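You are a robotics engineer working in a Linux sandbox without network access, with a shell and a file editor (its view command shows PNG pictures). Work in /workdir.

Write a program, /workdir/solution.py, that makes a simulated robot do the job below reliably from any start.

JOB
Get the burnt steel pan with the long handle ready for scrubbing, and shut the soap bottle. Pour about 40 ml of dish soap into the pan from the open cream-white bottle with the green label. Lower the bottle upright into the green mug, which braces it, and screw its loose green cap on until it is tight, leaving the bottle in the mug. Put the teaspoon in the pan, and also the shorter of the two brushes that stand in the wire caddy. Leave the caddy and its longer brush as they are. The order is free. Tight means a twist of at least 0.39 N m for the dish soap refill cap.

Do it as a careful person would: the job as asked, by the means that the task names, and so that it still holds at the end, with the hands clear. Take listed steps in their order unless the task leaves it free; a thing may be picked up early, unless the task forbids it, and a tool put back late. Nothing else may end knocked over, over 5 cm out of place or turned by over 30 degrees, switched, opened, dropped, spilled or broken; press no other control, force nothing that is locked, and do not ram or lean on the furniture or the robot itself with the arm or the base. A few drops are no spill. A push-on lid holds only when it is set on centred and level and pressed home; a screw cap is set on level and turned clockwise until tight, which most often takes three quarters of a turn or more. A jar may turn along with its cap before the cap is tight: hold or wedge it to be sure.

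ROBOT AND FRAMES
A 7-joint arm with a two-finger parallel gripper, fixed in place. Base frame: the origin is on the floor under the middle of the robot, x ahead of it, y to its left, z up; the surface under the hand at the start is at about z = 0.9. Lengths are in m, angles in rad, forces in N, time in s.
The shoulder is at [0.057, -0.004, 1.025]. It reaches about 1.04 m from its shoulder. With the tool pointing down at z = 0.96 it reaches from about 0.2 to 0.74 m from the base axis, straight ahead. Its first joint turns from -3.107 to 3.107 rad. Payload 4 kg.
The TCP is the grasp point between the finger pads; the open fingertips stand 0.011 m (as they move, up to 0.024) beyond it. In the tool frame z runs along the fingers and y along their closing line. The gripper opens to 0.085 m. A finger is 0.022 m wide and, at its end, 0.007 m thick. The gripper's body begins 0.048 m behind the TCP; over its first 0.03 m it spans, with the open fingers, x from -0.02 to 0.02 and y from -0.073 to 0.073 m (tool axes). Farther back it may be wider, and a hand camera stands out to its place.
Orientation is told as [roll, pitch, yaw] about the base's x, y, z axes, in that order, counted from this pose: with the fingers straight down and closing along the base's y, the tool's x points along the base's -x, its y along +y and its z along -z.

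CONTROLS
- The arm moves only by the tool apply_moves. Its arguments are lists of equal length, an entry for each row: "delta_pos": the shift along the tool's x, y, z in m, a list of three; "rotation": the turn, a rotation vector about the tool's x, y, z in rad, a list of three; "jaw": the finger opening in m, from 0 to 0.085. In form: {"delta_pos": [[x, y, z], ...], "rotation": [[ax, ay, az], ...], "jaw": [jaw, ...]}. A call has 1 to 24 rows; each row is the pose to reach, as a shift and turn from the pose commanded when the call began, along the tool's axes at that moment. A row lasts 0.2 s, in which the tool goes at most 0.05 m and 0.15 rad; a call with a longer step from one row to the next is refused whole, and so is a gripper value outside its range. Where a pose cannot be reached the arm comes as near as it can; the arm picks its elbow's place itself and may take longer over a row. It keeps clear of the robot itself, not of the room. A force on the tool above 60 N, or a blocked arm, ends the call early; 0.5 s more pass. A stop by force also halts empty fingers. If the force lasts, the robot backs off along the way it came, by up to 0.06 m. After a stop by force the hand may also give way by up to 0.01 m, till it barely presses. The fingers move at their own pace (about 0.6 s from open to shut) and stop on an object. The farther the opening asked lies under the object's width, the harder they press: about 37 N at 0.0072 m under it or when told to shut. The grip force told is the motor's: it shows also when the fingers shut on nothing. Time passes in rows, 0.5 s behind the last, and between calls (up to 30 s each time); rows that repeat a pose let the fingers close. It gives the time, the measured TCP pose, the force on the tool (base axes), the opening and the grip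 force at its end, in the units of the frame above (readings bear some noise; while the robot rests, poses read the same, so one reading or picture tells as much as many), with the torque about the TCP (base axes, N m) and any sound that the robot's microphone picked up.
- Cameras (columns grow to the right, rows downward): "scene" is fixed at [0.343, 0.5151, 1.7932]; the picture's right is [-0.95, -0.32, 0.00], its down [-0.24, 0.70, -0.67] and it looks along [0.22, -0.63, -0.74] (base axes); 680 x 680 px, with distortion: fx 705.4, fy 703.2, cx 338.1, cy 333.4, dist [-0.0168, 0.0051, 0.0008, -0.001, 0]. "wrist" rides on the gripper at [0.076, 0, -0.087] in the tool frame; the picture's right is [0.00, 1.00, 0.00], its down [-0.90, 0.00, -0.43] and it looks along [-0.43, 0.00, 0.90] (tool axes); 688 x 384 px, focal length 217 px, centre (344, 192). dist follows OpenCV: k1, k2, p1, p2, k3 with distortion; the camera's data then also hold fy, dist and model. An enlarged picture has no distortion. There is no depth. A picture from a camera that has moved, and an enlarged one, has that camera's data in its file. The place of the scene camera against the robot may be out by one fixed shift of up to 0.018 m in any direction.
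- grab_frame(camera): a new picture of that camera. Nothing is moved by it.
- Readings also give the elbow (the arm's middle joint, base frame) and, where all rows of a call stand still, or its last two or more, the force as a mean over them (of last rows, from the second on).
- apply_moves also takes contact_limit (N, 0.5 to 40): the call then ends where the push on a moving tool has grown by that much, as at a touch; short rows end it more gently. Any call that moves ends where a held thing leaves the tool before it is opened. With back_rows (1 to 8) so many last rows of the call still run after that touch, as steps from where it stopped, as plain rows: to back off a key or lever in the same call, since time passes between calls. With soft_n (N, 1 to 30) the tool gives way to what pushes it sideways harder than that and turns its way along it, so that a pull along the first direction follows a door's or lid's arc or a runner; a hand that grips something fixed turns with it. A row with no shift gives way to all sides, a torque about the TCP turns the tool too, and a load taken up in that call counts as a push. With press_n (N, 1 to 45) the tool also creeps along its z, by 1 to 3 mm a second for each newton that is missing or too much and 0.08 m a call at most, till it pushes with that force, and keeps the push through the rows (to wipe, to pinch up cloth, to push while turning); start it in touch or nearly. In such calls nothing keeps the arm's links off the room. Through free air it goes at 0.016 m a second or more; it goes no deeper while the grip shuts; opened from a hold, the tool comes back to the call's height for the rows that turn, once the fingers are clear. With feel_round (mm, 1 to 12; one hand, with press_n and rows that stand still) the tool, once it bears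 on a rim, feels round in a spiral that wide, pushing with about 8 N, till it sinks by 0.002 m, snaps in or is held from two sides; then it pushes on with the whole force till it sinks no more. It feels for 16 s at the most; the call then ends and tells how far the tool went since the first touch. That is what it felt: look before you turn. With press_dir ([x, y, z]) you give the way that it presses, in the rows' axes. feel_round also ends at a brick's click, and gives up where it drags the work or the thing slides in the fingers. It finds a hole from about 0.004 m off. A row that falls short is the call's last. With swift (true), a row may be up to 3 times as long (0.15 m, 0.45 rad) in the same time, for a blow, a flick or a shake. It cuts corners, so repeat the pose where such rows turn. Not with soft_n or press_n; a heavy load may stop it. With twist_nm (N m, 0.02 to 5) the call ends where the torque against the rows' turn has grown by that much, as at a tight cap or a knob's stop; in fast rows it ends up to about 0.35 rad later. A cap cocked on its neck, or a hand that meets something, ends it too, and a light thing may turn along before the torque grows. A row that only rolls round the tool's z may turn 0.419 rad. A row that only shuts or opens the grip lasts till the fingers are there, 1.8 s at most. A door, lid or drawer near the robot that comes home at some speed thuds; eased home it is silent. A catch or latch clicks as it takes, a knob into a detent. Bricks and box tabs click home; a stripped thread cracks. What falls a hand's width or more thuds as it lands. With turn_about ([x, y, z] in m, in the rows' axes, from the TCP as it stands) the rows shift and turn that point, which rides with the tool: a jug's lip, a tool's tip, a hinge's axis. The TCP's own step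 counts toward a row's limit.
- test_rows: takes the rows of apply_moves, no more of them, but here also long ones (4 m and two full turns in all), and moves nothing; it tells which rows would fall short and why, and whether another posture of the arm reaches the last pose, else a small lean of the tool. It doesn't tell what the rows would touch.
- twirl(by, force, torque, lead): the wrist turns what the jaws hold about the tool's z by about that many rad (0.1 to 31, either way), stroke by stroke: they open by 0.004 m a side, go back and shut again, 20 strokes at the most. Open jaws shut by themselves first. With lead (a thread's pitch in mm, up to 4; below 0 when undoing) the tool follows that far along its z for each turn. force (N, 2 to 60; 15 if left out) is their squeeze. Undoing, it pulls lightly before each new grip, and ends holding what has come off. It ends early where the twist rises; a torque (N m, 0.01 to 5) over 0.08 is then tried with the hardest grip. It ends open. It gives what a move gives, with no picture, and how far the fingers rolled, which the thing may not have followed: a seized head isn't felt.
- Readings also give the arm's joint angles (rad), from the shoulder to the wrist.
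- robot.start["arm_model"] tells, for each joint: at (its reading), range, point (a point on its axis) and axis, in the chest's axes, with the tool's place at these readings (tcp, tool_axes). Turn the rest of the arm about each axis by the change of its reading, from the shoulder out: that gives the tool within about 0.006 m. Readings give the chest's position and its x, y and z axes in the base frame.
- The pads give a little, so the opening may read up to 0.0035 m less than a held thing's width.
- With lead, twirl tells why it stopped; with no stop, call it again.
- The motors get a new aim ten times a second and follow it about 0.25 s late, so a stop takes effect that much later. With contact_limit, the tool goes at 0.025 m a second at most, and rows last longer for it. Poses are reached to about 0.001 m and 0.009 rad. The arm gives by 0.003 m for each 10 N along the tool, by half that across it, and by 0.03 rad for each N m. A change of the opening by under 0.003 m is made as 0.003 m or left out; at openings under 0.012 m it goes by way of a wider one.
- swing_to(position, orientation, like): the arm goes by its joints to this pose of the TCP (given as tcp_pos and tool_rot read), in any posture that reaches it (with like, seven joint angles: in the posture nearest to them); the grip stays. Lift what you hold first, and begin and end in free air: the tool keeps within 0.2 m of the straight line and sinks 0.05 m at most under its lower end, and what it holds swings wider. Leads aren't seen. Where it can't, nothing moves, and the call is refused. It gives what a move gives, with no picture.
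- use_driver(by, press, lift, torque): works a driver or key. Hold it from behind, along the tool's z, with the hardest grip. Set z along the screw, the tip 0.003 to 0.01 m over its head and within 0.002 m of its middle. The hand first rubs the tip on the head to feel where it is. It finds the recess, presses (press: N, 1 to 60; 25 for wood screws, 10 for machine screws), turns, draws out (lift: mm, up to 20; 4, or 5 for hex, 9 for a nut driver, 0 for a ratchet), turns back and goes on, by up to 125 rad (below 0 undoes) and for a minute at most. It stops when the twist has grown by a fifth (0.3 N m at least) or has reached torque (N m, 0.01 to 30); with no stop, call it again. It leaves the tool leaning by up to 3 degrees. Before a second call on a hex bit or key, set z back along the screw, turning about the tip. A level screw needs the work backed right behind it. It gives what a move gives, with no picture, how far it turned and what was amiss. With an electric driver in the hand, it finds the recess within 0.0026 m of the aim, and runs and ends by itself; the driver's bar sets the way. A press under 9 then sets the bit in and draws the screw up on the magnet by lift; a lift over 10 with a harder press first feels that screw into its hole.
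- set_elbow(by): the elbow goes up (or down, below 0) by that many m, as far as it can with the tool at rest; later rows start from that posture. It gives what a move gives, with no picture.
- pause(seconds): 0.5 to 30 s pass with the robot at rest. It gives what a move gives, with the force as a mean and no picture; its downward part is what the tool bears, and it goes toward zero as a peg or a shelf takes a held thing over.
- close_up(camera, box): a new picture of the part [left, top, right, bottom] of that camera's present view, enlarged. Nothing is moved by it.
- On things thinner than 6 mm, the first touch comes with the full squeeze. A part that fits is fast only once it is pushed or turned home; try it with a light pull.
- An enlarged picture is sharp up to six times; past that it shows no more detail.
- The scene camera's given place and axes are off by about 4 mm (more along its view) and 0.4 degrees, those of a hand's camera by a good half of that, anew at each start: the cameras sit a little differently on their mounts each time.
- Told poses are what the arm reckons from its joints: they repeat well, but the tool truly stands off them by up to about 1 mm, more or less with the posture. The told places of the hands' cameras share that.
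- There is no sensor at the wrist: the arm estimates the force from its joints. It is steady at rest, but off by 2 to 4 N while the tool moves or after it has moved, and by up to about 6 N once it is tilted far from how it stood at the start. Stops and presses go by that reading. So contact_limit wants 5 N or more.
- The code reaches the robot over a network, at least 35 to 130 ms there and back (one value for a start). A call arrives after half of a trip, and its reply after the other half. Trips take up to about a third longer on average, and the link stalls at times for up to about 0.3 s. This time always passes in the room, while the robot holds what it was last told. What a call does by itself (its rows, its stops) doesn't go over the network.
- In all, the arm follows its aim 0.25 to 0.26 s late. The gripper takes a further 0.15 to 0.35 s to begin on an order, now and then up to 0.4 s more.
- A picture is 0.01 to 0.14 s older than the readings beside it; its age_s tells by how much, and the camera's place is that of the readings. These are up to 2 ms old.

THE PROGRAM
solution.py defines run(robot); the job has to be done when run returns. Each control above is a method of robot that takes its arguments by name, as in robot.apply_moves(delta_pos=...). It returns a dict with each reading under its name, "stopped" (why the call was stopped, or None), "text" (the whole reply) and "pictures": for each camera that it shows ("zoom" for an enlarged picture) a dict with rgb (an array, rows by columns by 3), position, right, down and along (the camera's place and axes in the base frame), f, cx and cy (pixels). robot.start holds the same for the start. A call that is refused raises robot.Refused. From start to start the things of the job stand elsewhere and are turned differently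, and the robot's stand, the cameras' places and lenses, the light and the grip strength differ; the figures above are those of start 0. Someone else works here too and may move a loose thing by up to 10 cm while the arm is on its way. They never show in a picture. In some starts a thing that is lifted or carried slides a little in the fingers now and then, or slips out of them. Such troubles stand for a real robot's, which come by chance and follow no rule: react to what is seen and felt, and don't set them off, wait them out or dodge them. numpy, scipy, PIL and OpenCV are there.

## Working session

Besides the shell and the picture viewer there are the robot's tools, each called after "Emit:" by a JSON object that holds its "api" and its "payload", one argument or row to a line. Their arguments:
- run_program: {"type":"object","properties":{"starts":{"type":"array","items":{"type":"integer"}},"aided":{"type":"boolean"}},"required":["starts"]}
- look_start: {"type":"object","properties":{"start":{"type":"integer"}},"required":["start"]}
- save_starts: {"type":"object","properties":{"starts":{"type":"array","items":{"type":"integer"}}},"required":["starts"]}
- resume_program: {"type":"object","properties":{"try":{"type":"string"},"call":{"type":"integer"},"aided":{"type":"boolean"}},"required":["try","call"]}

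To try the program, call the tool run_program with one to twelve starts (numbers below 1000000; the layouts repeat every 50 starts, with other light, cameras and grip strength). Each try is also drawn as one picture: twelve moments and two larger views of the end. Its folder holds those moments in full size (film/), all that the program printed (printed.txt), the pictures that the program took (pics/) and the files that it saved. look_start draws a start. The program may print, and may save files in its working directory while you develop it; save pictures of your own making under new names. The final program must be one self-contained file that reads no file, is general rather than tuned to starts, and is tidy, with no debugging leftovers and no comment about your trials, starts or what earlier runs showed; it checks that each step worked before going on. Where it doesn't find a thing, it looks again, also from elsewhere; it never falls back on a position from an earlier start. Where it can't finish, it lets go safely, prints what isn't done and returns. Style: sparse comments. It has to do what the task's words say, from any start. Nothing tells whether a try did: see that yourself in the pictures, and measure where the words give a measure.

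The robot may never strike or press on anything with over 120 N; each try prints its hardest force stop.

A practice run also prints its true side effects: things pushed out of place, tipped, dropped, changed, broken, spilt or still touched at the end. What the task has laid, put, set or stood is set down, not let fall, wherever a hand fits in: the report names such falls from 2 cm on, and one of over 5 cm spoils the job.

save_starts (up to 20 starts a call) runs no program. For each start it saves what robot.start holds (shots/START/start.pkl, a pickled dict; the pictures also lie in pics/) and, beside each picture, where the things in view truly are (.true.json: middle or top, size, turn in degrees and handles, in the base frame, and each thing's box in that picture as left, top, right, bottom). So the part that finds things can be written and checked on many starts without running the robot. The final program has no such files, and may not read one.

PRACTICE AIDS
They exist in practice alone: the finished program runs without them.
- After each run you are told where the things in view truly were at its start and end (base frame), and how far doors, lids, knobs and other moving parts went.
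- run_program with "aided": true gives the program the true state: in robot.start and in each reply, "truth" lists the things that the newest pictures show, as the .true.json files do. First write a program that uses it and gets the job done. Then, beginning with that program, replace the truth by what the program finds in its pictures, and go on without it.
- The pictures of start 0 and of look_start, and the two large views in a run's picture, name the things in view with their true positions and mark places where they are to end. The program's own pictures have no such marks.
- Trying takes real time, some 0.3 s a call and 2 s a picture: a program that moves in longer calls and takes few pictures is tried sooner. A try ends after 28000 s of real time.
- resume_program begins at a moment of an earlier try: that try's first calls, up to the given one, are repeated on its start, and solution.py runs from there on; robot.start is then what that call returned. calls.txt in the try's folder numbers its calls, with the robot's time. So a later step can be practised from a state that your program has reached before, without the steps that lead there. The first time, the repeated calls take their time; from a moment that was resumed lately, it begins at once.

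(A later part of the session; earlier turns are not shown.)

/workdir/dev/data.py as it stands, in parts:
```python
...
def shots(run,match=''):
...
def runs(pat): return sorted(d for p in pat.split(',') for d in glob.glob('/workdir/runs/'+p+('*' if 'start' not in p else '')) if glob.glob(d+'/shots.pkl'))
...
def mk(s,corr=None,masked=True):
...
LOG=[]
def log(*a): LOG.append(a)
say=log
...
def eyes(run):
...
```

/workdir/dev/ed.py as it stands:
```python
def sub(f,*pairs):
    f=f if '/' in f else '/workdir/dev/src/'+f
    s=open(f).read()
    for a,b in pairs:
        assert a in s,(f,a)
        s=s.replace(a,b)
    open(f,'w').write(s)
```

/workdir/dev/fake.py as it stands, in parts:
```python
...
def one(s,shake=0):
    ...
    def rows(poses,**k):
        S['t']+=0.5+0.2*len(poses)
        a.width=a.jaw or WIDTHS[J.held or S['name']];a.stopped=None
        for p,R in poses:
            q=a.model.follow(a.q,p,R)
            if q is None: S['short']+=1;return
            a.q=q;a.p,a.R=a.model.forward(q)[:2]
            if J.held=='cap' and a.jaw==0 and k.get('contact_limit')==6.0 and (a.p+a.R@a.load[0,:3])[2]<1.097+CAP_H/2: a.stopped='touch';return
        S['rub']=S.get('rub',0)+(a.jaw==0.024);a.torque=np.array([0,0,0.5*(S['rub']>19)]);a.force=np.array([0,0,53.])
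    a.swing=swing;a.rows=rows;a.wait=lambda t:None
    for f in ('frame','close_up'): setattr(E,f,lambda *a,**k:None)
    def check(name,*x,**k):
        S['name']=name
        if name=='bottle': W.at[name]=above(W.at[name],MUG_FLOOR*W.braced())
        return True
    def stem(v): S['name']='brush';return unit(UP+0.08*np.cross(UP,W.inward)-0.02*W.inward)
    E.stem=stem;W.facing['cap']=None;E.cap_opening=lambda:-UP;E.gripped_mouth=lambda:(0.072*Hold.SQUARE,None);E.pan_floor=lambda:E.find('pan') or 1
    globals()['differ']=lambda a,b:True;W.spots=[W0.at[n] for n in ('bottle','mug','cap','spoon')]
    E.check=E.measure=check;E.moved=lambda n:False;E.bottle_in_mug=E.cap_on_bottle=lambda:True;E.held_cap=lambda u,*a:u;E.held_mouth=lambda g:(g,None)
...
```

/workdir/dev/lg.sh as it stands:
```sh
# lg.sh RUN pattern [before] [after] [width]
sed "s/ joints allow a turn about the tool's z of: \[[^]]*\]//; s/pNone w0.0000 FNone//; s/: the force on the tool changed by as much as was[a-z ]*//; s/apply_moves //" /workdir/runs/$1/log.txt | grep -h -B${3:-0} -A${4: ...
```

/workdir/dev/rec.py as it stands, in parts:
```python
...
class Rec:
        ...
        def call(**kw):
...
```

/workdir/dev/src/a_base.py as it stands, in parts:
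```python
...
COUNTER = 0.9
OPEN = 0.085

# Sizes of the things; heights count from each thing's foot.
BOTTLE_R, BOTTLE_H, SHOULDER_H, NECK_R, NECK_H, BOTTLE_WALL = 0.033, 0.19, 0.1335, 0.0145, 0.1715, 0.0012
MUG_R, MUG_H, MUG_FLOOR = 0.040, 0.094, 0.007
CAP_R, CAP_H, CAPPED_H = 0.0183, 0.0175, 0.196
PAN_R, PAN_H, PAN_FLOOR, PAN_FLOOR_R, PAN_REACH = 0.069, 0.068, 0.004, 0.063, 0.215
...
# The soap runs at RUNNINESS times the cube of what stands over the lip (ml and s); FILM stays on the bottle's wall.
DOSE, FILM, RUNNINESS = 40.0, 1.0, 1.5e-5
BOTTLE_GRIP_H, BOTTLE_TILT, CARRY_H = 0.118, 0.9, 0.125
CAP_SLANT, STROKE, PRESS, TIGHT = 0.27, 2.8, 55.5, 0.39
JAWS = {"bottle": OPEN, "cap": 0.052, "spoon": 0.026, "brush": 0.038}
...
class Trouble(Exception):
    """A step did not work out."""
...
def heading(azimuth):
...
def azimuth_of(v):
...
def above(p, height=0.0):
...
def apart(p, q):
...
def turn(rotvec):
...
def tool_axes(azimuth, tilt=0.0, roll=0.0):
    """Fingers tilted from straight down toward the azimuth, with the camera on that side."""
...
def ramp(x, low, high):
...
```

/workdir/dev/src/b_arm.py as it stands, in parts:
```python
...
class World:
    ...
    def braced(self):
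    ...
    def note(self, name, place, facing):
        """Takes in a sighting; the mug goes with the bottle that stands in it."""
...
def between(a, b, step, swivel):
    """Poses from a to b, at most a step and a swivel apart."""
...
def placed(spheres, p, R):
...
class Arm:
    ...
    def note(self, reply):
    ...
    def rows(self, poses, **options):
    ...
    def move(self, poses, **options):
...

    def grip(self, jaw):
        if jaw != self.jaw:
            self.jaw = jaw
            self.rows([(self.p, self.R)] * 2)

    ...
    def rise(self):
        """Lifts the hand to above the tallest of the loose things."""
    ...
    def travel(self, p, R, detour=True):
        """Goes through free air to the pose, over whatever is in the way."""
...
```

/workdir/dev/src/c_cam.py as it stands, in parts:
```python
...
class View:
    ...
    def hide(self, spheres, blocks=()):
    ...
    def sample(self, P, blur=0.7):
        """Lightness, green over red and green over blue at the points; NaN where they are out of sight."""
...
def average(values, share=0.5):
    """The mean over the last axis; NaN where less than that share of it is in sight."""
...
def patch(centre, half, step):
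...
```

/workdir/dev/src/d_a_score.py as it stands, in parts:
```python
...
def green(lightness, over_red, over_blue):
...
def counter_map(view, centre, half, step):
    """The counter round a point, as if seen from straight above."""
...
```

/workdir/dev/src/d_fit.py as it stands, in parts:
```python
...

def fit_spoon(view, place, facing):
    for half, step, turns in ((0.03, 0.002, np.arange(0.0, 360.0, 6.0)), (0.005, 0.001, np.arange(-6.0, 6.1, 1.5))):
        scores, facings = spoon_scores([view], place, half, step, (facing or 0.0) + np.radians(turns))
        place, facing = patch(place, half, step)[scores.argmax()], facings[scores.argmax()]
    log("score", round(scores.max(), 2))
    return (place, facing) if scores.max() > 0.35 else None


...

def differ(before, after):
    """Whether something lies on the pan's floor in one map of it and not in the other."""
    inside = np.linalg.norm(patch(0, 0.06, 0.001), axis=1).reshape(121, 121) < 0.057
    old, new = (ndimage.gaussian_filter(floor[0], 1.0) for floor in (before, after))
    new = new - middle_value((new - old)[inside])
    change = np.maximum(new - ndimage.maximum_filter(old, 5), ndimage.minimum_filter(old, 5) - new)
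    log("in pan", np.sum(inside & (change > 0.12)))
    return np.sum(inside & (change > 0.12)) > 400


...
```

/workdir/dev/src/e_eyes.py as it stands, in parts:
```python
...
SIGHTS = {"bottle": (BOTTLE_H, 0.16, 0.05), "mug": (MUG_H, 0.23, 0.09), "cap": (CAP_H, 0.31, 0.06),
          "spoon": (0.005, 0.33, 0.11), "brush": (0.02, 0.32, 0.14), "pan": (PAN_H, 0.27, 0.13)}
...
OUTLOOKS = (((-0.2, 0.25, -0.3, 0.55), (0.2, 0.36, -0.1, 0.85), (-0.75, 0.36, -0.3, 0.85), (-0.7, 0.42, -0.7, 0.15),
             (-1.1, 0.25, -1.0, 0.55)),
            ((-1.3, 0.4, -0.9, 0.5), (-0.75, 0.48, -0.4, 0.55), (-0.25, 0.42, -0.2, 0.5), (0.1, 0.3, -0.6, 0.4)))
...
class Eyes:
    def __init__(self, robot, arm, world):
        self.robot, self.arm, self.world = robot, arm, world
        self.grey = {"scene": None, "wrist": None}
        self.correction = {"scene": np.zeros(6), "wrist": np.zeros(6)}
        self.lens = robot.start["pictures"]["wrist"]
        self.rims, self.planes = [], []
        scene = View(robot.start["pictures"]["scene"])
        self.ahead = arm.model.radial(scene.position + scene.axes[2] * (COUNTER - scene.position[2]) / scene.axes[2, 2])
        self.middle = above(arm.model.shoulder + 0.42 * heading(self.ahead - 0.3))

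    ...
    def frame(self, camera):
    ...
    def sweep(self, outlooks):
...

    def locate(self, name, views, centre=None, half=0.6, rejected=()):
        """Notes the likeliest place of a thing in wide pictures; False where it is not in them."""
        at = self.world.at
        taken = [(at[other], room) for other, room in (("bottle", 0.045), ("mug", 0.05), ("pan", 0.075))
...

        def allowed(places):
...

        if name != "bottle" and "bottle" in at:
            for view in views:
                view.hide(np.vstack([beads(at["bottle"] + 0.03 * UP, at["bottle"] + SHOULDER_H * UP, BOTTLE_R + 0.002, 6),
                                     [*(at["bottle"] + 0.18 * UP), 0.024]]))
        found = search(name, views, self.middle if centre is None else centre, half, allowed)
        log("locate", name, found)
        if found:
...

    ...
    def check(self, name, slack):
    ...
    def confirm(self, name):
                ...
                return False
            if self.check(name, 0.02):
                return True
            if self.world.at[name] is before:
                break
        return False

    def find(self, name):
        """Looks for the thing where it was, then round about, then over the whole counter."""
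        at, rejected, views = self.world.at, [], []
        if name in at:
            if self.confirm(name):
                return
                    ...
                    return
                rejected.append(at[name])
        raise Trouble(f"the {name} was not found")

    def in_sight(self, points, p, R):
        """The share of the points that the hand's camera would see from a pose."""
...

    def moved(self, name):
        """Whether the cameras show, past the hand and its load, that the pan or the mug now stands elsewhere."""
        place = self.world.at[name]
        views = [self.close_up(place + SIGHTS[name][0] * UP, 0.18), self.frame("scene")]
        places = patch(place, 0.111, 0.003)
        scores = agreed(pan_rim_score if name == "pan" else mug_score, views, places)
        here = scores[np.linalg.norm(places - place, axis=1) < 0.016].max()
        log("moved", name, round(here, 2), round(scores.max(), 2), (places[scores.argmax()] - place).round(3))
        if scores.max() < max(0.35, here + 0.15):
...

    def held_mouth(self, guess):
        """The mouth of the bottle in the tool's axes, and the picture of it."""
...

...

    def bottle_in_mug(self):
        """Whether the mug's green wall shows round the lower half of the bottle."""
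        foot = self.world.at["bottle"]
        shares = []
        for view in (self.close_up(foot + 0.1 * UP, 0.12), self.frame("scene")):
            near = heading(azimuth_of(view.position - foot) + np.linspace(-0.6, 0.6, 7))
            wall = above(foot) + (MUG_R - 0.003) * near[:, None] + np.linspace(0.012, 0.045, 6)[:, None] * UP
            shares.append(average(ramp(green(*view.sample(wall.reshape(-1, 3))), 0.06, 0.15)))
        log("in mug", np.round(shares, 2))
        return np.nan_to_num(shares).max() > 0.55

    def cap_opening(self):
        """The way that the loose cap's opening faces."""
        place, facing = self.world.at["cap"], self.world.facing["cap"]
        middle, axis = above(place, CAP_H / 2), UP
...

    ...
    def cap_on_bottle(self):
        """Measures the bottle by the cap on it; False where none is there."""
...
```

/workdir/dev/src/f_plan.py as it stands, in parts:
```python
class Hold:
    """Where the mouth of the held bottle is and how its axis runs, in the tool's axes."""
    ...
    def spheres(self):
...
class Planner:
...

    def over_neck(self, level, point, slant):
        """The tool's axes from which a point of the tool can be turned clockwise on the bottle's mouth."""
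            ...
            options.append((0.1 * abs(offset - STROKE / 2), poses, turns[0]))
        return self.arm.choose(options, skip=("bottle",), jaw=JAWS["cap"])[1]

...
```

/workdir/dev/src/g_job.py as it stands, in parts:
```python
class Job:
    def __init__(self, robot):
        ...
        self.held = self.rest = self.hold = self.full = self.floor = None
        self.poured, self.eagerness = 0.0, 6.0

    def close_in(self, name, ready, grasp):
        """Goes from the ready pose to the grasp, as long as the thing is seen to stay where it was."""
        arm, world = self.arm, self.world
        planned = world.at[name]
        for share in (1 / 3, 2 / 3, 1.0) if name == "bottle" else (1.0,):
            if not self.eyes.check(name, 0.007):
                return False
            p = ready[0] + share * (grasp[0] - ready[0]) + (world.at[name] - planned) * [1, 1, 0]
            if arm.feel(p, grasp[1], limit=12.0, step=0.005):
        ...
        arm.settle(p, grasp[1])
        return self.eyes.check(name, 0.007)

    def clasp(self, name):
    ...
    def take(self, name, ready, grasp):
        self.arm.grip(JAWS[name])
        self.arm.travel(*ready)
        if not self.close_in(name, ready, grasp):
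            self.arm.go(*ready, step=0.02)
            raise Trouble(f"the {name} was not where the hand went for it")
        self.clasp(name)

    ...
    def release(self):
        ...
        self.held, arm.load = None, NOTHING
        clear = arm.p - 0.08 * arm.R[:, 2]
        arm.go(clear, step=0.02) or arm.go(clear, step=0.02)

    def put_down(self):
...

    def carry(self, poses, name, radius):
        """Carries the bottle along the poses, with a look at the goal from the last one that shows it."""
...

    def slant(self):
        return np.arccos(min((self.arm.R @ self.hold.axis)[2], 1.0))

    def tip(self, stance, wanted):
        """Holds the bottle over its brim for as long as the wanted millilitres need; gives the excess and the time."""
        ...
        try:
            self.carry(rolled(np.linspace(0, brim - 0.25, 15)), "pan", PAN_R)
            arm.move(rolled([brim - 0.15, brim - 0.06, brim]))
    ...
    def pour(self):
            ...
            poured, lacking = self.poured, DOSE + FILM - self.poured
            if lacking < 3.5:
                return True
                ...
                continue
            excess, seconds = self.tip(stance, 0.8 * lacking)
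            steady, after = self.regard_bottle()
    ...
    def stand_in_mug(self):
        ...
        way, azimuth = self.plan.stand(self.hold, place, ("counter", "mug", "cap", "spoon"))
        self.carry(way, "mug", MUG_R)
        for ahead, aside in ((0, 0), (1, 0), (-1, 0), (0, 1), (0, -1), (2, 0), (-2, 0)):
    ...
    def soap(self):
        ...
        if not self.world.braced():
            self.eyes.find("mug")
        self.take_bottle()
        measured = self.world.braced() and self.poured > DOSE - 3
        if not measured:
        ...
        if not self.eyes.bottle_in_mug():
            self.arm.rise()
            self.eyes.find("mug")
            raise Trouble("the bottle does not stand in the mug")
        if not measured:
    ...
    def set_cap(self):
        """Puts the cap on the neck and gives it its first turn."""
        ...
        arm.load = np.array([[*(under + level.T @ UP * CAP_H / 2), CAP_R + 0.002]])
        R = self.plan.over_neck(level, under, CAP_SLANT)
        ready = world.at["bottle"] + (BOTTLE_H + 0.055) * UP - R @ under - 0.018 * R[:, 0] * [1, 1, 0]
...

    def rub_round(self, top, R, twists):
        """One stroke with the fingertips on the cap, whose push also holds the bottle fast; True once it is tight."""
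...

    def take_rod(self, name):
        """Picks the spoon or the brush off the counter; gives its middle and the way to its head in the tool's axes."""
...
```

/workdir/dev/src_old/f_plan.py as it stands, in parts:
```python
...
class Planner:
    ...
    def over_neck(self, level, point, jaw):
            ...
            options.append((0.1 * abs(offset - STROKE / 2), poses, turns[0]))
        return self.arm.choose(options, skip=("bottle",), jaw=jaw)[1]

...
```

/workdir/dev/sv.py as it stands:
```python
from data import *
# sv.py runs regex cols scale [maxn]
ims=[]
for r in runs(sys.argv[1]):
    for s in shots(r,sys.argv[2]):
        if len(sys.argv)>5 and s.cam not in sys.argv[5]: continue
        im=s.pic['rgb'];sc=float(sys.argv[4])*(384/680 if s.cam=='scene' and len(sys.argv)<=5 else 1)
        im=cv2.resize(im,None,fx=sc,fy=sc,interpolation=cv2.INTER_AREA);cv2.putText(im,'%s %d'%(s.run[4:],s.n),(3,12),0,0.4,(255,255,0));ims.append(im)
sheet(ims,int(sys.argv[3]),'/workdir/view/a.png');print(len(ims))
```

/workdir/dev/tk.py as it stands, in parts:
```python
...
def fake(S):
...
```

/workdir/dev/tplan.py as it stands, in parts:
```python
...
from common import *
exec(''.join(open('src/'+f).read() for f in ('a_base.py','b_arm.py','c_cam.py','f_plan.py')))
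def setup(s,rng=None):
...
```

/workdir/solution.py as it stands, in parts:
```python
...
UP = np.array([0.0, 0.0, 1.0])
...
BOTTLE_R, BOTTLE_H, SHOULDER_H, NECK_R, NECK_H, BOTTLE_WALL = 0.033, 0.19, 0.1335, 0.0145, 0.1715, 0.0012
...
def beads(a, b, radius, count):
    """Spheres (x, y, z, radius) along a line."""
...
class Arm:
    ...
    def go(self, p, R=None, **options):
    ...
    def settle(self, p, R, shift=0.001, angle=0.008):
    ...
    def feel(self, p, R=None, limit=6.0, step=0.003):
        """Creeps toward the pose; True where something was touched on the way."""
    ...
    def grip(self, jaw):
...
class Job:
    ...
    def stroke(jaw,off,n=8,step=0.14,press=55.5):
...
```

Emit:
{"api": "resume_program", "payload": {
  "try": "032_start115",
  "call": 158,
  "aided": true
}}

```text
start 115: the program ran to its end; ended at 503 s after 185 calls; force stops 0; side effects: mug was pushed out of place; picture: runs/033_start115/film.png
truly, at the start (base frame, m): dish soap refill bottle middle [0.632, -0.119, 0.995], turned 166.0 degrees; burnt milk pan middle [0.813, -0.125, 0.949], turned 90.0 degrees; used mug middle [0.382, -0.156, 0.947], turned -61.0 degrees; used teaspoon middle [0.562, -0.221, 0.907], turned 32.0 degrees; coconut fibre pot brush middle [0.813, 0.185, 1.004], turned 130.0 degrees; dish soap refill cap middle [0.53, -0.1, 0.909], turned -90.0 degrees
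truly, at the end (base frame, m): dish soap refill bottle middle [0.381, -0.137, 1.002], turned 58.0 degrees; burnt milk pan middle [0.813, -0.125, 0.949], turned 90.0 degrees; used mug middle [0.378, -0.155, 0.947], turned -96.0 degrees; used teaspoon middle [0.562, -0.221, 0.907], turned 32.0 degrees; coconut fibre pot brush middle [0.813, 0.185, 1.004], turned 130.0 degrees; dish soap refill cap middle [0.381, -0.137, 1.092], turned -123.0 degrees
truly, parts that move: tap spout turns from 0 (shut) to 55 (open) degrees: 0 at the start, 0 to 0 on the way, 0 at the end; soap pump slides from 0 (shut) to 11 (open) mm: -0 at the start, -0 to -0 on the way, -0 at the end; clip jaw turns from -20 (shut) to 24 (open) degrees: -0 at the start, -0 to -0 on the way, -0 at the end; tap lever turns from 0 (shut) to 18 (open) degrees: 0 at the start, 0 to 0 on the way, 0 at the end
0.024 0 shift [-0.  1.] [-1. -3.] n 8 F 55.0 T 0.5 follow 0.64 178 [ 1.1 -0.8 19.7] 0.026 False
0.024 0.002 shift [-0.  1.] [-1. -3.] n 8 F 55.0 T 0.38 follow 0.26 178 [ 2.1 -1.6 18.7] 0.0264 False
0.024 -0.002 shift [1. 4.] [-0. -5.] n 8 F 53.0 T 0.22 follow 0.14 179 [ 0.9 -0.8 15. ] 0.0295 False
0.02 0 shift [0. 1.] [ 1. -4.] n 8 F 53.0 T 0.28 follow 0.17 179 [ 1.  -0.8 18. ] 0.0232 False
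0.02 0.002 shift [0. 1.] [ 1. -3.] n 3 F 47.0 T 0.13 follow 0.17 179 [ 1.  -1.6 14.3] 0.0376 False
0.02 -0.002 shift [-0.  4.] [-0. -4.] n 3 F 47.0 T 0.19 follow 0.17 179 [ 1.4 -1.6 13.4] 0.034 False
0.016 0 shift [-0.  1.] [-2. -4.] n 8 F 53.0 T 0.1 follow 0.16 179 [ 0.7 -0.9 18.6] 0.0187 False
0.016 0.002 shift [0. 1.] [ 0. -0.] n 8 F 53.0 T 0.3 follow 0.16 179 [ 1.2 -1.7 15.7] 0.0316 False
0.016 -0.002 shift [-0.  1.] [ 0. -2.] n 8 F 54.0 T 0.31 follow 0.12 179 [ 1.4 -1.  19.1] 0.0184 False
0.012 0 shift [-0.  1.] [ 0. -2.] n 8 F 54.0 T 0.33 follow 0.14 179 [ 1.  -1.2 17.6] 0.026 False
0.012 0.002 shift [0. 4.] [-1. -4.] n 2 F 46.0 T 0.16 follow 0.19 179 [ 0.9 -1.2 15.7] 0.0288 False
0.012 -0.002 shift [0. 2.] [-1. -3.] n 8 F 55.0 T 0.28 follow 0.09 179 [ 0.9 -0.9 19.5] 0.0115 False
```

```bash
cd /workdir/dev && python3 sv.py 033_start115 'close_up' 4 0.6 2>&1 | tail -1; sed 's/mug\[[^]]*\] //; s/apply_moves//; s/bottle\[[^]]*\]/b/; s/joints allow.*\]  *b/ b/' ../runs/033_start115/log.txt | sed -n '5,17p;52,64p' | cut -c1-150; grep -h -o "finger_force[^,]*" ../runs/033_start115/*.txt | head -3
```

```text
12
4 274.2  stroke/settle/go p[0.373, -0.1419, 1.1338] w0.0236 F[0.1, -1.4, 0.0]   
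5 276.4  stroke/feel/go p[0.3734, -0.1424, 1.1248] w0.0236 F[-0.6, -0.9, 0.4] stopped in row 8: the force on the tool changed by as much as was aske  
6 279.2  stroke p[0.3731, -0.142, 1.1233] w0.0256 F[-4.2, 2.0, 44.1]   b y170 t0 cap[0.374, -0.143, 1.092] y9 t0
7 0.0 close_up stroke/close_up pNone w0.0000 FNone   y-61 t0
8 280.6  stroke p[0.3738, -0.1424, 1.1236] w0.0248 F[-3.9, 2.5, 51.3]   b y169 t0 y-62 t0 cap[0.374, -0.143, 1.092] y2 t0
9 281.5  stroke p[0.3739, -0.1422, 1.1235] w0.0248 F[-3.3, 1.6, 52.3]   b y168 t0 y-62 t0 cap[0.374, -0.142, 1.092] y-7 t0
10 282.5  stroke p[0.3741, -0.1423, 1.1234] w0.0248 F[-4.5, 1.0, 51.9]   b y167 t0 cap[0.374, -0.142, 1.092] y-14 t0
11 283.5  stroke p[0.3743, -0.1422, 1.1232] w0.0252 F[-1.2, 0.9, 54.2]   b y165 t0 y-63 t0 cap[0.374, -0.142, 1.092] y-16 t0
12 284.5  stroke p[0.3744, -0.1424, 1.1232] w0.0256 F[-0.8, 1.4, 55.4]   b y164 t0 y-64 t0 cap[0.374, -0.142, 1.092] y-17 t0
13 285.5  stroke p[0.3745, -0.1425, 1.123] w0.0260 F[0.4, -1.1, 55.2]   b y163 t0 cap[0.374, -0.142, 1.092] y-18 t0
14 286.5  stroke p[0.3745, -0.1432, 1.1227] w0.0260 F[0.3, -0.6, 55.3]   b y157 t0 cap[0.373, -0.142, 1.092] y-25 t0
15 287.6  stroke p[0.3741, -0.1428, 1.1227] w0.0260 F[0.7, -1.2, 55.5]   b y150 t0 y-65 t0 cap[0.373, -0.142, 1.092] y-32 t0
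  0.024 0 shift [-0.  1.] [-1. -3.] n 8 F 55.0 T 0.5 follow 0.64 178 [ 1.1 -0.8 19.7] 0.026 False
  0.024 -0.002 shift [1. 4.] [-0. -5.] n 8 F 53.0 T 0.22 follow 0.14 179 [ 0.9 -0.8 15. ] 0.0295 False
49 332.0  stroke/go p[0.3714, -0.142, 1.1243] w0.0232 F[-0.9, 0.2, 3.4] stopped in row 4: the held thing left the tool; the commanded pose is   cap[0.
50 332.8  stroke/go p[0.3713, -0.1408, 1.1416] w0.0228 F[1.0, -0.5, -0.8]   
51 0.0 grab_frame stroke/frame pNone w0.0000 FNone   
52 335.5  stroke/go p[0.3761, -0.1407, 1.1431] w0.0228 F[1.0, 1.3, -0.9]   
53 337.0  stroke/grip p[0.3759, -0.1411, 1.1433] w0.0196 F[0.9, 1.2, -1.7]   
54 337.8  stroke/settle/go p[0.3759, -0.1411, 1.1337] w0.0196 F[2.7, 0.6, -0.2]   
55 339.9  stroke/feel/go p[0.3761, -0.1413, 1.1249] w0.0196 F[-1.8, 0.5, 1.0] stopped in row 7: the force on the tool changed by as much as was aske  
56 342.1  stroke p[0.3761, -0.1415, 1.1239] w0.0216 F[-4.7, 3.3, 45.0]   b y123 t0 cap[0.377, -0.141, 1.092] y-58 t0
57 0.0 close_up stroke/close_up pNone w0.0000 FNone   
58 343.3  stroke p[0.3762, -0.1414, 1.1237] w0.0216 F[-6.1, 1.6, 50.8]   b y121 t0 y-75 t0 cap[0.377, -0.141, 1.092] y-61 t0
59 344.3  stroke p[0.377, -0.1413, 1.1236] w0.0204 F[-3.8, -0.9, 52.3]   b y119 t0 cap[0.378, -0.141, 1.092] y-63 t0
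60 345.8  stroke p[0.3766, -0.1418, 1.123] w0.0216 F[-5.6, -0.3, 52.8]   b y117 t0 y-76 t0 cap[0.378, -0.141, 1.092] y-64 t0
```

View /workdir/view/a.png

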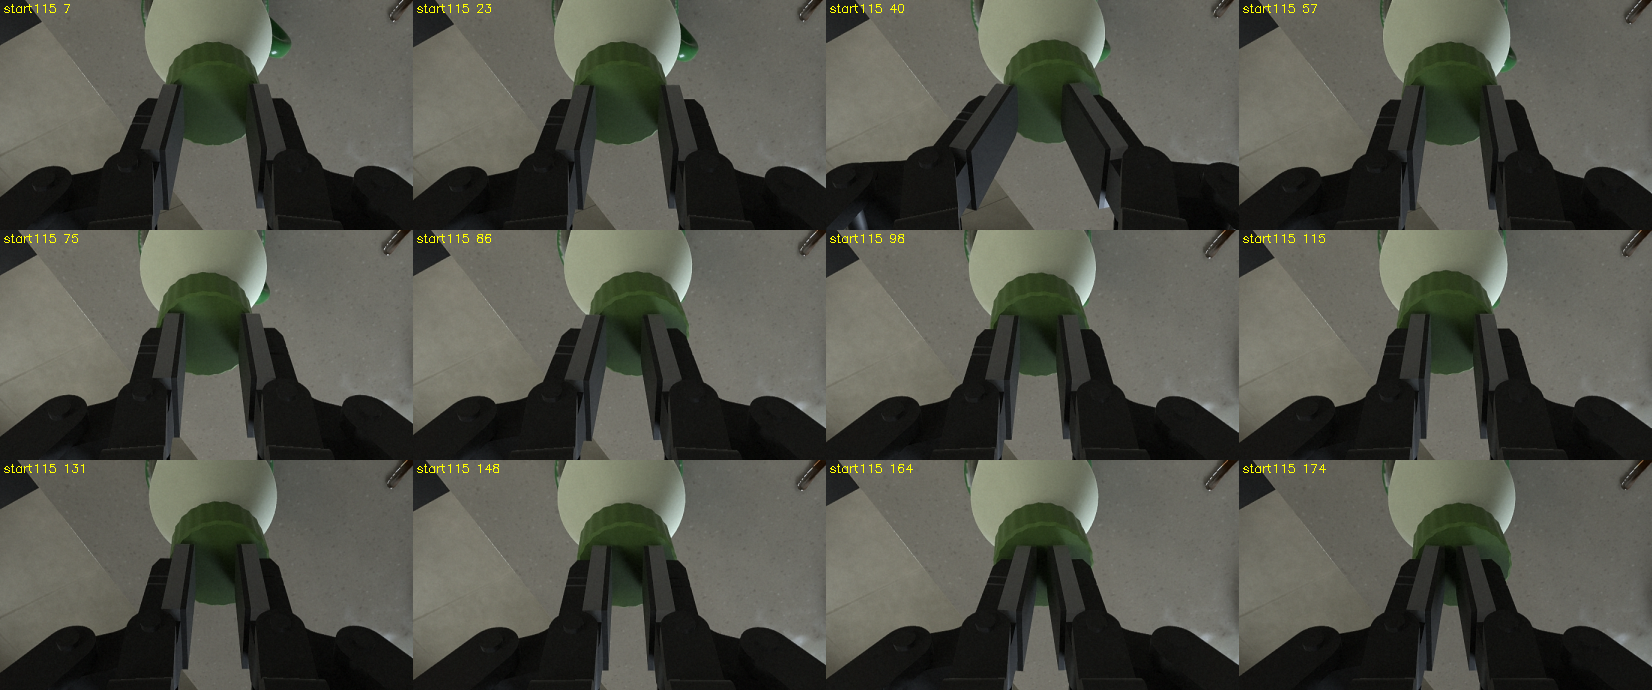

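```bash
cd /workdir/dev && python3 - <<'E'
s=open('ex_tight.txt').read()
s=s.replace("arm.go(top+0.04*UP,R);arm.grip(jaw)","arm.go(top+0.04*UP,R);arm.grip(0.06);arm.grip(jaw)")
s=s.replace("arm.settle(top+0.031*UP,R);arm.feel(top+0.015*UP,R,step=0.002);","arm.settle(top+0.031*UP,R);arm.feel(top+(0.015 if jaw<0.08 else -0.08)*UP,R,step=0.003);")
s=s.replace("arm.go(arm.p+0.03*UP,step=0.01) or arm.go(top+0.04*UP)","arm.go(arm.p+0.03*UP,step=0.01);arm.go(top+0.04*UP)")
s=s[:s.index("for jaw in")]+"""for jaw in (0.085,0.029):
    for off in (0,0.002,-0.002): stroke(jaw,off)
stroke(0.0,0)
"""
open('ex_tight.txt','w').write(s)
E
python3 res.py 032_start115 158 "$(cat ex_tight.txt)" && python3 -m py_compile ../solution.py
```

```text
(no output)
```

Emit:
{"api": "resume_program", "payload": {
  "try": "032_start115",
  "call": 158,
  "aided": true
}}

```text
start 115: the program ran to its end; ended at 447 s after 139 calls; force stops 1, the hardest at 61 N; side effects: mug was pushed out of place; picture: runs/034_start115/film.png
truly, at the start (base frame, m): dish soap refill bottle middle [0.632, -0.119, 0.995], turned 166.0 degrees; burnt milk pan middle [0.813, -0.125, 0.949], turned 90.0 degrees; used mug middle [0.382, -0.156, 0.947], turned -61.0 degrees; used teaspoon middle [0.562, -0.221, 0.907], turned 32.0 degrees; coconut fibre pot brush middle [0.813, 0.185, 1.004], turned 130.0 degrees; dish soap refill cap middle [0.53, -0.1, 0.909], turned -90.0 degrees
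truly, at the end (base frame, m): dish soap refill bottle middle [0.388, -0.139, 1.002], turned -58.0 degrees; burnt milk pan middle [0.813, -0.125, 0.949], turned 90.0 degrees; used mug middle [0.381, -0.155, 0.947], turned -110.0 degrees; used teaspoon middle [0.562, -0.221, 0.907], turned 32.0 degrees; coconut fibre pot brush middle [0.813, 0.185, 1.004], turned 130.0 degrees; dish soap refill cap middle [0.388, -0.139, 1.092], turned 119.0 degrees
0.085 0 shift [0. 1.] [-1. -3.] n 8 F 55.0 T 0.44 follow 0.98 179 [  1.   -0.9 -51.5] 0.0852 False
0.085 0.002 shift [0. 1.] [ 0. -3.] n 8 F 55.0 T 0.52 follow 0.98 176 [  0.9   0.  -51.6] 0.0852 False
0.085 -0.002 shift [0. 1.] [-1. -4.] n 8 F 55.0 T 0.47 follow 0.98 177 [  2.2  -0.8 -51.9] 0.0852 False
0.029 0 shift [0. 4.] [-0. -4.] n 7 F 53.0 T 0.21 follow 0.27 177 [ 0.3 -0.1 15.1] 0.0343 False
0.029 0.002 shift [-0.  1.] [-1. -2.] n 8 F 54.0 T 0.38 follow 0.41 176 [ 1.8 -1.5 18.6] 0.0324 False
0.029 -0.002 shift [-0.  4.] [ 0. -3.] n 5 F 41.0 T 0.14 follow 0.35 176 [ 1.3 -0.5 21.3] 0.0288 True
0.0 0 shift [-0.  1.] [ 0. -1.] n 8 F 56.0 T 0.28 follow 0.06 177 [ 0.8 -0.4 20.7] 0.0 False
```

```bash
cd /workdir/dev && sed 's/mug\[[^]]*\] /m /; s/apply_moves//; s/bottle\[[^]]*\]/b/; s/cap\[[^]]*\]/c/; s/joints allow.*\]  *b/ b/; s/ t0//g;s/stopped in row/STOP/' ../runs/034_start115/log.txt | sed -n '5,58p' | grep "stroke p\|feel" | cut -c1-120; python3 sv.py 034_start115 'close_up' 4 0.5 2>&1 | tail -1
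```

```text
10 283.9  stroke/feel/go p[0.3726, -0.1422, 1.0786] w0.0852 F[-1.2, -1.0, -0.8]   
11 286.8  stroke/feel/go p[0.3737, -0.1417, 1.0526] w0.0852 F[0.2, -0.2, 1.1] STOP 11: the force on the tool changed by 
12 289.0  stroke p[0.3755, -0.1424, 1.0518] w0.0852 F[-4.1, 0.8, 44.8]   c y9
14 290.1  stroke p[0.3753, -0.1425, 1.0516] w0.0852 F[-2.6, 2.9, 51.8]   b y170 c y2
15 291.1  stroke p[0.3753, -0.1424, 1.0515] w0.0852 F[-1.7, 0.1, 52.7]   b y169 c y-7
16 292.1  stroke p[0.375, -0.1421, 1.0514] w0.0852 F[-1.8, -0.9, 52.8]   b y166 m y-62 c y-14
17 293.1  stroke p[0.3745, -0.1423, 1.0513] w0.0852 F[-1.9, 0.8, 54.7]   b y158 c y-23
18 294.1  stroke p[0.3745, -0.1424, 1.0513] w0.0852 F[-1.5, 0.5, 54.6]   b y150 m y-63 c y-30
19 295.1  stroke p[0.3747, -0.1431, 1.0513] w0.0852 F[-0.6, 0.9, 57.6]   b y142 c y-38
20 296.1  stroke p[0.3741, -0.1424, 1.0516] w0.0852 F[0.2, -0.4, 55.5]   b y134 c y-46
21 297.2  stroke p[0.374, -0.1429, 1.0515] w0.0852 F[-1.4, 0.5, 55.0]   b y127 m y-64 c y-54
33 313.7  stroke/feel/go p[0.3749, -0.1429, 1.078] w0.0852 F[-0.3, 0.1, -2.1]   
34 316.4  stroke/feel/go p[0.3746, -0.143, 1.0523] w0.0852 F[-0.2, -0.1, 2.7] STOP 11: the force on the tool changed by 
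35 318.8  stroke p[0.3765, -0.1439, 1.0515] w0.0852 F[-3.2, 1.7, 44.2]   c y-55
37 319.9  stroke p[0.3768, -0.1438, 1.0514] w0.0852 F[-4.0, 2.2, 49.5]   b y119 m y-66 c y-62
38 320.9  stroke p[0.3764, -0.1435, 1.0513] w0.0852 F[-3.4, 1.0, 52.6]   b y111 c y-70
39 321.9  stroke p[0.3761, -0.1436, 1.0513] w0.0852 F[-3.1, 0.9, 53.0]   b y103 m y-67 c y-79
40 322.9  stroke p[0.376, -0.1439, 1.0513] w0.0852 F[-4.3, 2.9, 55.0]   b y95 c y-87
41 323.9  stroke p[0.3755, -0.1431, 1.0515] w0.0852 F[-1.2, 0.1, 52.9]   b y87 m y-68 c y-94
42 324.9  stroke p[0.3756, -0.1433, 1.0514] w0.0852 F[-2.2, 0.2, 56.3]   b y81 c y-102
43 325.9  stroke p[0.3751, -0.1434, 1.0514] w0.0852 F[-3.4, 0.8, 55.0]   b y74 m y-69 c y-110
44 326.9  stroke p[0.3757, -0.1429, 1.0514] w0.0852 F[-5.4, 2.1, 57.1]   b y66 m y-71 c y-118
53 340.9  stroke/feel/go p[0.3738, -0.1393, 1.0779] w0.0852 F[0.5, -0.1, -0.7]   
54 343.8  stroke/feel/go p[0.3732, -0.139, 1.0522] w0.0852 F[-0.1, 0.5, 1.5] STOP 11: the force on the tool changed by a
55 345.9  stroke p[0.3751, -0.1399, 1.0514] w0.0852 F[-4.9, 1.2, 45.1]   c y-118
7
```

```bash
cd /workdir/dev && rm -rf src_old && cp -r src src_old && python3 - <<'E'
from ed import *
import re
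sub('a_base.py',("CAP_SLANT, STROKE, PRESS, TIGHT = 0.27, 2.8, 55.5, 0.39","CAP_SLANT, STROKE, PRESS, TIGHT = 0.27, 2.8, 54.5, 0.39"),
("OPEN = 0.085\n","OPEN, PALM = 0.085, 0.051\n"),
("DOSE, FILM, RUNNINESS = 40.0, 1.0, 1.5e-5","DOSE, LEEWAY, FILM, RUNNINESS = 40.0, 4.0, 1.0, 1.5e-5"))
s=open('src/g_job.py').read()
a=s.index("    def rub_round(");b=s.index("    def take_rod(")
s=s[:a]+'''    def strain(self):
        """The twists felt so far, counted from that of the cap running free."""
        return np.array(self.twists) - min(np.median(self.twists[:8] or 0.0), 0.05)

    def palm_round(self, p, R):
        """One stroke with the palm on the cap, whose push also holds the bottle fast; True once the cap is tight."""
        arm, turned, firm = self.arm, 0.0, 0
        if arm.feel(p + 0.01 * UP, R, limit=10.0, step=0.005):
            return False
        arm.settle(p + 0.008 * UP, R)
        if not arm.feel(p - 0.008 * UP, R, step=0.002):
            return False
        arm.rows([(arm.p, arm.R)] * 8, press_n=45)
        while turned < STROKE - 0.01 and apart(arm.p, p) < 0.007 and not arm.stopped:
            # The mug creeps round under a long strain.
            if np.sum(self.strain() > 0.25) > 28:
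                break
            turned = min(turned + (0.14 if any(self.strain()[-2:] > 0.2) else 0.28), STROKE)
            shift = np.r_[0.25 * (p - arm.p)[:2], np.clip(0.00025 * (arm.force[2] - PRESS), -0.003, 0.003)]
            arm.rows(between((arm.p, arm.R), (arm.p + shift, turn(-turned * UP) @ R), 0.01, 0.08))
            self.twists.append(arm.torque[2])
            log("twist", arm.torque, arm.force.round(1), (1000 * (arm.p - p)).round(1))
            firm = firm + 1 if arm.force[2] > PRESS - 7 and self.strain()[-1] > 0.15 else 0
            if firm > 6 and np.median(self.strain()[-7:]) > TIGHT:
                return not arm.stopped
        return False

    def cap(self):
        arm, world = self.arm, self.world
        if not world.braced():
            raise Trouble("the bottle does not stand in the mug")
        if "cap" not in world.at or apart(world.at["cap"], world.at["bottle"]) > 0.03:
            self.set_cap()
        R, tight = self.plan.over_neck(tool_axes(0.0), np.array([0.0, 0.0, CAPPED_H - BOTTLE_H - PALM]), 0.0, OPEN), False
        for _ in range(6):
            arm.grip(OPEN)
            arm.travel(world.at["bottle"] + (CAPPED_H + 0.07) * UP, R)
            if not self.eyes.cap_on_bottle():
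                self.set_cap()
                tight = False
            elif tight:
                return
            else:
                tight = self.palm_round(world.at["bottle"] + (CAPPED_H - PALM) * UP, R)
                say("twists", np.round(self.twists[-7:], 2), len(self.twists))
                arm.withdraw(above(arm.p, MUG_FLOOR + CAPPED_H + 0.07))
        raise Trouble("the cap was not felt to get tight")

'''+s[b:]
a=s.index("    def carry(");b=s.index("    def slant(")
s=s[:a]+'''    def carry(self, poses, name):
        self.arm.move(poses, step=0.025, swivel=0.09)
        if self.eyes.moved(name):
            raise Trouble(f"the {name} has been moved")

'''+s[b:]
open('src/g_job.py','w').write(s)
sub('g_job.py',
(', "pan", PAN_R)',', "pan")'),('way, "mug", MUG_R)','way, "mug")'),
("""        self.poured, self.eagerness = 0.0, 6.0
""","""        self.poured, self.eagerness = 0.0, 6.0
        self.twists, self.missed = [], {}
"""),
("""        clear = arm.p - 0.08 * arm.R[:, 2]
        arm.go(clear, step=0.02) or arm.go(clear, step=0.02)
""","""        arm.withdraw(arm.p - 0.08 * arm.R[:, 2])
"""),
("""        planned = world.at[name]
""","""        planned = world.at[name]
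        # Near pictures aren't asked again where they have once missed a thing that had not moved.
        sure = name in self.missed and apart(self.missed.pop(name), planned) < 0.005
"""),
("            if not self.eyes.check(name, 0.007):\n                return False\n","            if not (sure or self.eyes.check(name, 0.007)):\n                return False\n"),
("        return self.eyes.check(name, 0.007)\n","        return sure or self.eyes.check(name, 0.007)\n"),
("""        self.arm.grip(JAWS[name])
        self.arm.travel(*ready)
        if not self.close_in(name, ready, grasp):
            self.arm.go(*ready, step=0.02)
""","""        place, facing = self.world.at[name], self.world.facing[name]
        self.arm.grip(JAWS[name])
        self.arm.travel(*ready)
        if not self.close_in(name, ready, grasp):
            self.arm.go(*ready, step=0.02)
            self.world.note(name, place, facing)
            self.missed[name] = place
"""),
("            if lacking < 3.5:","            if lacking < LEEWAY:"),
("self.tip(stance, 0.8 * lacking)","self.tip(stance, 0.83 * lacking - 1.3)"),
("self.poured > DOSE - 3","self.poured > DOSE + FILM - LEEWAY"),
("""            self.arm.rise()
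            self.eyes.find("mug")
""","""            self.eyes.find("mug")
"""),
)
sub('b_arm.py',("""    def grip(self, jaw):""","""    def withdraw(self, p):
        \"\"\"Draws the hand off a thing; parting from it can end the first call.\"\"\"
        self.go(p, step=0.02) or self.go(p, step=0.02)

    def grip(self, jaw):"""))
sub('f_plan.py',("def over_neck(self, level, point, slant):","def over_neck(self, level, point, slant, jaw):"),
("""skip=("bottle",), jaw=JAWS["cap"])[1]""","""skip=("bottle",), jaw=jaw)[1]"""))
sub('g_job.py',("over_neck(level, under, CAP_SLANT)",'over_neck(level, under, CAP_SLANT, JAWS["cap"])'))
s=open('src/e_eyes.py').read()
a=s.index("    def in_sight(");b=s.index("    def held_mouth(")
s=s[:a]+'''    def moved(self, name):
        """Whether the fixed camera shows that the pan or the mug stands elsewhere than when it was last found."""
        top, _, half = SIGHTS[name]
        shift = displacement(self.scenes[name], self.frame("scene"), self.world.at[name] + top / 2 * UP, 0.7 * half)
        self.world.at[name] = self.world.at[name] + shift
        return shift.any()

'''+s[b:]
a=s.index("    def bottle_in_mug(");b=s.index("    def cap_opening(")
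s=s[:a]+'''    def bottle_in_mug(self):
        """Whether the mug's green wall shows round the lower half of the bottle, from here or from farther off."""
        foot = self.world.at["bottle"]
        for outlooks in [[]] + [[outlook] for outlook in OUTLOOKS[0]]:
            for view in self.sweep(outlooks) + [self.frame("scene")]:
                near = heading(azimuth_of(view.position - foot) + np.linspace(-0.6, 0.6, 7))
                wall = above(foot) + (MUG_R - 0.003) * near[:, None] + np.linspace(0.012, 0.045, 6)[:, None] * UP
                share = average(ramp(green(*view.sample(wall.reshape(-1, 3))), 0.06, 0.15))
                log("in mug", np.round(share, 2))
                if share > 0.55:
                    return True
        return False

'''+s[b:]
open('src/e_eyes.py','w').write(s)
sub('e_eyes.py',("self.rims, self.planes = [], []","self.rims, self.planes, self.scenes = [], [], {}"),
("""            if self.check(name, 0.02):
                return True
""","""            if self.check(name, 0.02):
                if name in ("pan", "mug"):
                    self.scenes[name] = self.frame("scene")
                return True
"""),
("""        at, rejected, views = self.world.at, [], []
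""","""        at, rejected, views = self.world.at, [], []
        known = dict(at), dict(self.world.facing)
"""),
("""                rejected.append(at[name])
""","""                rejected.append(at[name])
        self.world.at, self.world.facing = known
"""))
sub('d_fit.py',("""def differ(before, after):""",'''def displacement(before, after, centre, radius):
    """How far the thing round a point has plainly shifted between two pictures of the fixed camera."""
    step, reach = 0.003, 37
    size = round(radius / step)
    old, new = (counter_map(view, centre, count * step, step)[:2] for view, count in ((before, size), (after, size + reach)))
    inside = np.linalg.norm(patch(0, size * step, step), axis=1).reshape(old.shape[1:]) < radius
    known, seen = np.isfinite(old[0]) & inside, np.isfinite(new[0])

    def total(wide, narrow):
        return signal.correlate(np.where(seen, wide, 0.0), np.where(known, narrow, 0.0), "valid", "fft")

    count = total(1.0, 1.0) + 0.01
    joint = first = second = 0.0
    for a, b in zip(old, new):
        joint = joint + total(b, a) - total(1.0, a) * total(b, 1.0) / count
        first = first + total(1.0, a * a) - total(1.0, a) ** 2 / count
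        second = second + total(b * b, 1.0) - total(b, 1.0) ** 2 / count
    match = np.where(count > 0.2 * inside.sum(), 2 * joint / (first + second + 0.005 * count), np.nan).ravel()
    shifts = patch(0, reach * step, step)
    here = np.nan_to_num(match[np.linalg.norm(shifts, axis=1) < 0.008], nan=0.65).max()
    match = np.nan_to_num(match)
    log("moved", round(here, 2), round(match.max(), 2), shifts[match.argmax()].round(3), round(count[reach, reach] / inside.sum(), 2), round(match[np.linalg.norm(shifts, axis=1) > 0.03].max(), 2))
    return shifts[match.argmax()] * (match.max() > max(0.55, here + 0.15))


def differ(before, after):'''),
("""    for half, step, turns in ((0.03, 0.002, np.arange(0.0, 360.0, 6.0)), (0.005, 0.001, np.arange(-6.0, 6.1, 1.5))):
""","""    swing = 180.0 if view.position[2] > COUNTER + 0.22 else 12.0
    for half, step, turns in ((0.03, 0.002, np.arange(-swing, swing + 1, 6.0)), (0.005, 0.001, np.arange(-6.0, 6.1, 1.5))):
"""),
("def fit_spoon(view, place, facing):\n",'def fit_spoon(view, place, facing):\n    """The middle of the spoon and the azimuth of its bowl; only a picture from afar tells its two ends apart."""\n'))
E
cat > t8.py <<'E'
from data import *
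for r in runs('030,032'):
    S=[s for s in shots(r,'frame') if s.cam=='scene'];ref=mk(S[0]);o=[]
    for s in S[1:]:
        if 'moved' not in s.tag: continue
        n=s.tag.split('moved:')[1][:3];top,_,half=SIGHTS[n];LOG.clear();v=mk(s)
        if s.gripper_width>0.06: v.hide(placed(Hold((BOTTLE_H-BOTTLE_GRIP_H)*Hold.SQUARE,Hold.SQUARE).spheres()+[0,0,0,0.01],s.p,s.R))
        v.hide(s.cover+[0,0,0,0.01])
        d=displacement(ref,v,s.at[n]+top/2*UP,0.7*half);L=LOG[0];o.append('%s%.2f/%.2f(%d)%s'%(n[0],L[1],L[5],10*L[4],'!!' if d.any() else ''))
    print(r[-3:],' '.join(o).replace('0.','.'))
    o=[]
    for s in shots(r,'check:spoon'):
        f=fit_spoon(mk(s),above(s.at['spoon']),s.facing['spoon']);L=LOG[-1]
        o.append('%.2f:%s'%(L[1],f and '%d,%d'%tuple(1000*((f[0]-s.at['spoon'])@turn(s.facing['spoon']*UP))[:2])))
    print('     ',' '.join(o[:8]).replace('0.','.'))
E
export OMP_NUM_THREADS=1; python3 t8.py 2>&1 | tail -34
```

```text
t10 p.98/.59(10) m.98/.45(9) p.95/.53(10) m.97/.45(9) p.94/.51(10) p.93/.52(6) p.93/.49(10) p.80/.40(7) p.92/.52(10) p.88/.55(7)
      .72:0,0 .62:2,0 .50:4,0
rt6 p.65/.19(0) p.65/.16(0) m.99/.33(6) p.49/.42(8) p.08/.36(3) p.55/.48(10) p.42/.51(6)
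      .72:-4,0 .61:0,-3 .59:2,-1
rt8 p.97/.60(9) p.92/.59(9) m.99/.49(9) p.86/.50(8) p.84/.43(4) p.89/.54(9) p.75/.50(7)
      .70:-1,0 .71:0,0 .56:2,-1
rt9 p.92/.51(3) p.92/.54(3) m.98/.57(9) p.93/.48(10) p.84/.54(6) p.78/.38(10) p.77/.49(5)
      .75:0,-2 .68:1,1 .41:-34,0 .75:-1,-1 .75:-1,-2 .69:1,0 .53:2,1 .74:0,-1
111 p.53/.40(3) p.53/.39(4) m.98/.75(10) p.90/.51(10) p.85/.57(6)
      .73:-1,-3 .67:3,0 .42:-39,0 .57:-2,-2 .58:-2,-2 .39:22,1 .46:-2,0 .56:-1,-1
112 p.99/.51(9) p.94/.49(10) m.99/.33(10) p.82/.43(9) p.85/.67(4) p.84/.52(9) p.72/.50(6)
      .71:3,-1 .72:3,1 .59:4,0
113 p.97/.64(5) m.99/.34(7) p.86/.60(8) p.85/.35(3) p.80/.56(9) p.77/.54(5)
      .75:-1,1 .58:3,0 .45:6,1
115 p.98/.73(4) m.65/.09(0) p.88/.59(6) p.82/.48(2) p.65/.57(9) p.74/.57(5)
      .69:-2,0 .62:-2,1 .57:-1,1
116 p.65/.41(0) p.65/.40(0) m.98/.39(5) p.65/.42(0) m.98/.40(4) p.80/.53(6) p.84/.41(3) p.81/.61(9) p.80/.51(6)
      .69:-2,1 .55:6,0 .48:7,1
118 p.97/.53(9) p.92/.52(9) m.97/.39(8) p.82/.46(8) p.87/.41(5) p.87/.45(9) p.78/.48(7)
      .69:1,1 .67:0,-2 .59:3,-1 .66:3,2 .67:3,1 .66:1,-1 .52:4,-1
119 p.96/.57(10) p.89/.55(9) m.99/.41(9) p.92/.52(10) m.96/.38(8) p.82/.50(9) p.87/.55(4) p.89/.50(10) p.79/.51(7) p.90/.50(10) p.78/.51(7) p.89/.50(10) p.76/.51(7) p.89/.52(10) p.72/.48(7) p.91/.51(10) p.88/.61(8)
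      .70:1,1 .71:1,1 .63:2,0
120 p.81/.48(2) m.95/.39(7) p.86/.49(8) p.90/.48(4) p.87/.54(9) p.78/.47(7)
      .68:1,0 .63:2,0 .50:5,0
121 p.98/.62(5) m.98/.38(8) p.92/.62(5) m.98/.41(8) p.83/.51(9) p.91/.55(3) p.89/.53(10) p.82/.52(6)
      .69:0,-1 .63:2,-1 .52:4,-1
123 p.97/.57(10) p.93/.55(10) m.98/.45(9) p.89/.50(10) p.91/.56(5) p.91/.52(10) p.74/.41(7)
      .65:-1,3 .63:-4,0 .53:0,0
124 p.65/.30(0) m.98/.33(2) p.84/.32(2) m.99/.39(10) p.93/.34(2) m.98/.38(10) p.89/.43(9) p.88/.49(4) p.88/.44(10) p.69/.51(6)
      .74:0,-1 .70:2,0 .57:5,0
135 p.70/.57(5) p.67/.51(5) m.99/.32(10) p.63/.41(9) p.29/.39(4) p.72/.39(10) p.56/.37(7) p.69/.38(10) p.64/.57(6)
      .75:3,0 .71:2,0 .56:3,0
```

```bash
cd /workdir/dev && python3 - <<'E'
from ed import *
sub('d_fit.py',("max(0.55, here + 0.15)","max(0.65, here + 0.15)"))
sub('e_eyes.py',("""        if name != "bottle" and "bottle" in at:
            for view in views:
                view.hide(np.vstack([beads(at["bottle"] + 0.03 * UP, at["bottle"] + SHOULDER_H * UP, BOTTLE_R + 0.002, 6),
                                     [*(at["bottle"] + 0.18 * UP), 0.024]]))
""","""        if name != "bottle":
            views = [self.past_bottle(view) for view in views]
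"""),
("""    def locate(self""","""    def past_bottle(self, view):
        foot = self.world.at.get("bottle")
        if foot is not None:
            view.hide(np.vstack([beads(foot + 0.03 * UP, foot + SHOULDER_H * UP, BOTTLE_R + 0.002, 6), [*(foot + 0.18 * UP), 0.024]]))
        return view

    def locate(self"""),
("""self.scenes[name] = self.frame("scene")""","""self.scenes[name] = self.past_bottle(self.frame("scene"))"""))
sub('./fake.py',("""        S['rub']=S.get('rub',0)+(a.jaw==0.024);a.torque=np.array([0,0,0.5*(S['rub']>19)])""","""            if J.held is None and a.jaw==OPEN and k.get('contact_limit')==6.0 and a.p[2]<1.053: a.stopped='touch';return
        a.torque=np.array([0,0,0.5*(len(J.twists)>12)])"""))
E
export OMP_NUM_THREADS=1; cat src/[a-g]_*.py rec.py > ../solution.py; timeout 560 python3 fake.py "list(range(50))+list(range(150,200))" x 2>&1 | tail -20
```

```text
    try: st();o.append('%d/%.0f'%(S['t']-t0,time.time()-t))
         ~~^^
  File "/workdir/dev/fake.py", line 43, in survey
    E.locate=lambda *a:True;E.spot_caddy();E.find('mug')
                                           ~~~~~~^^^^^^^
  File "<string>", line 1274, in find
  File "<string>", line 1263, in confirm
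  File "<string>", line 1107, in past_bottle
AttributeError: 'NoneType' object has no attribute 'hide'
"""

The above exception was the direct cause of the following exception:

Traceback (most recent call last):
  File "/workdir/dev/fake.py", line 52, in <module>
    for l in Pool(2).imap(one,eval(sys.argv[1])):
             ~~~~~~~~~~~~^^^^^^^^^^^^^^^^^^^^^^^
AttributeError: 'NoneType' object has no attribute 'hide'
```

```bash
cd /workdir/dev && sed -i "s/for f in ('frame','close_up')/for f in ('frame','close_up','past_bottle')/" fake.py; export OMP_NUM_THREADS=1; timeout 570 python3 fake.py "list(range(50))+list(range(150,200))" x 2>&1 | tail -20
```

```text
    result = (True, func(*args, **kwds))
                    ~~~~^^^^^^^^^^^^^^^
  File "/workdir/dev/fake.py", line 47, in one
    try: st();o.append('%d/%.0f'%(S['t']-t0,time.time()-t))
         ~~^^
  File "<string>", line 1744, in soap
  File "<string>", line 1645, in take_bottle
  File "<string>", line 1587, in take
KeyError: 'bottle'
"""

The above exception was the direct cause of the following exception:

Traceback (most recent call last):
  File "/workdir/dev/fake.py", line 52, in <module>
    for l in Pool(2).imap(one,eval(sys.argv[1])):
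             ~~~~~~~~~~~~^^^^^^^^^^^^^^^^^^^^^^^
KeyError: 'bottle'
```

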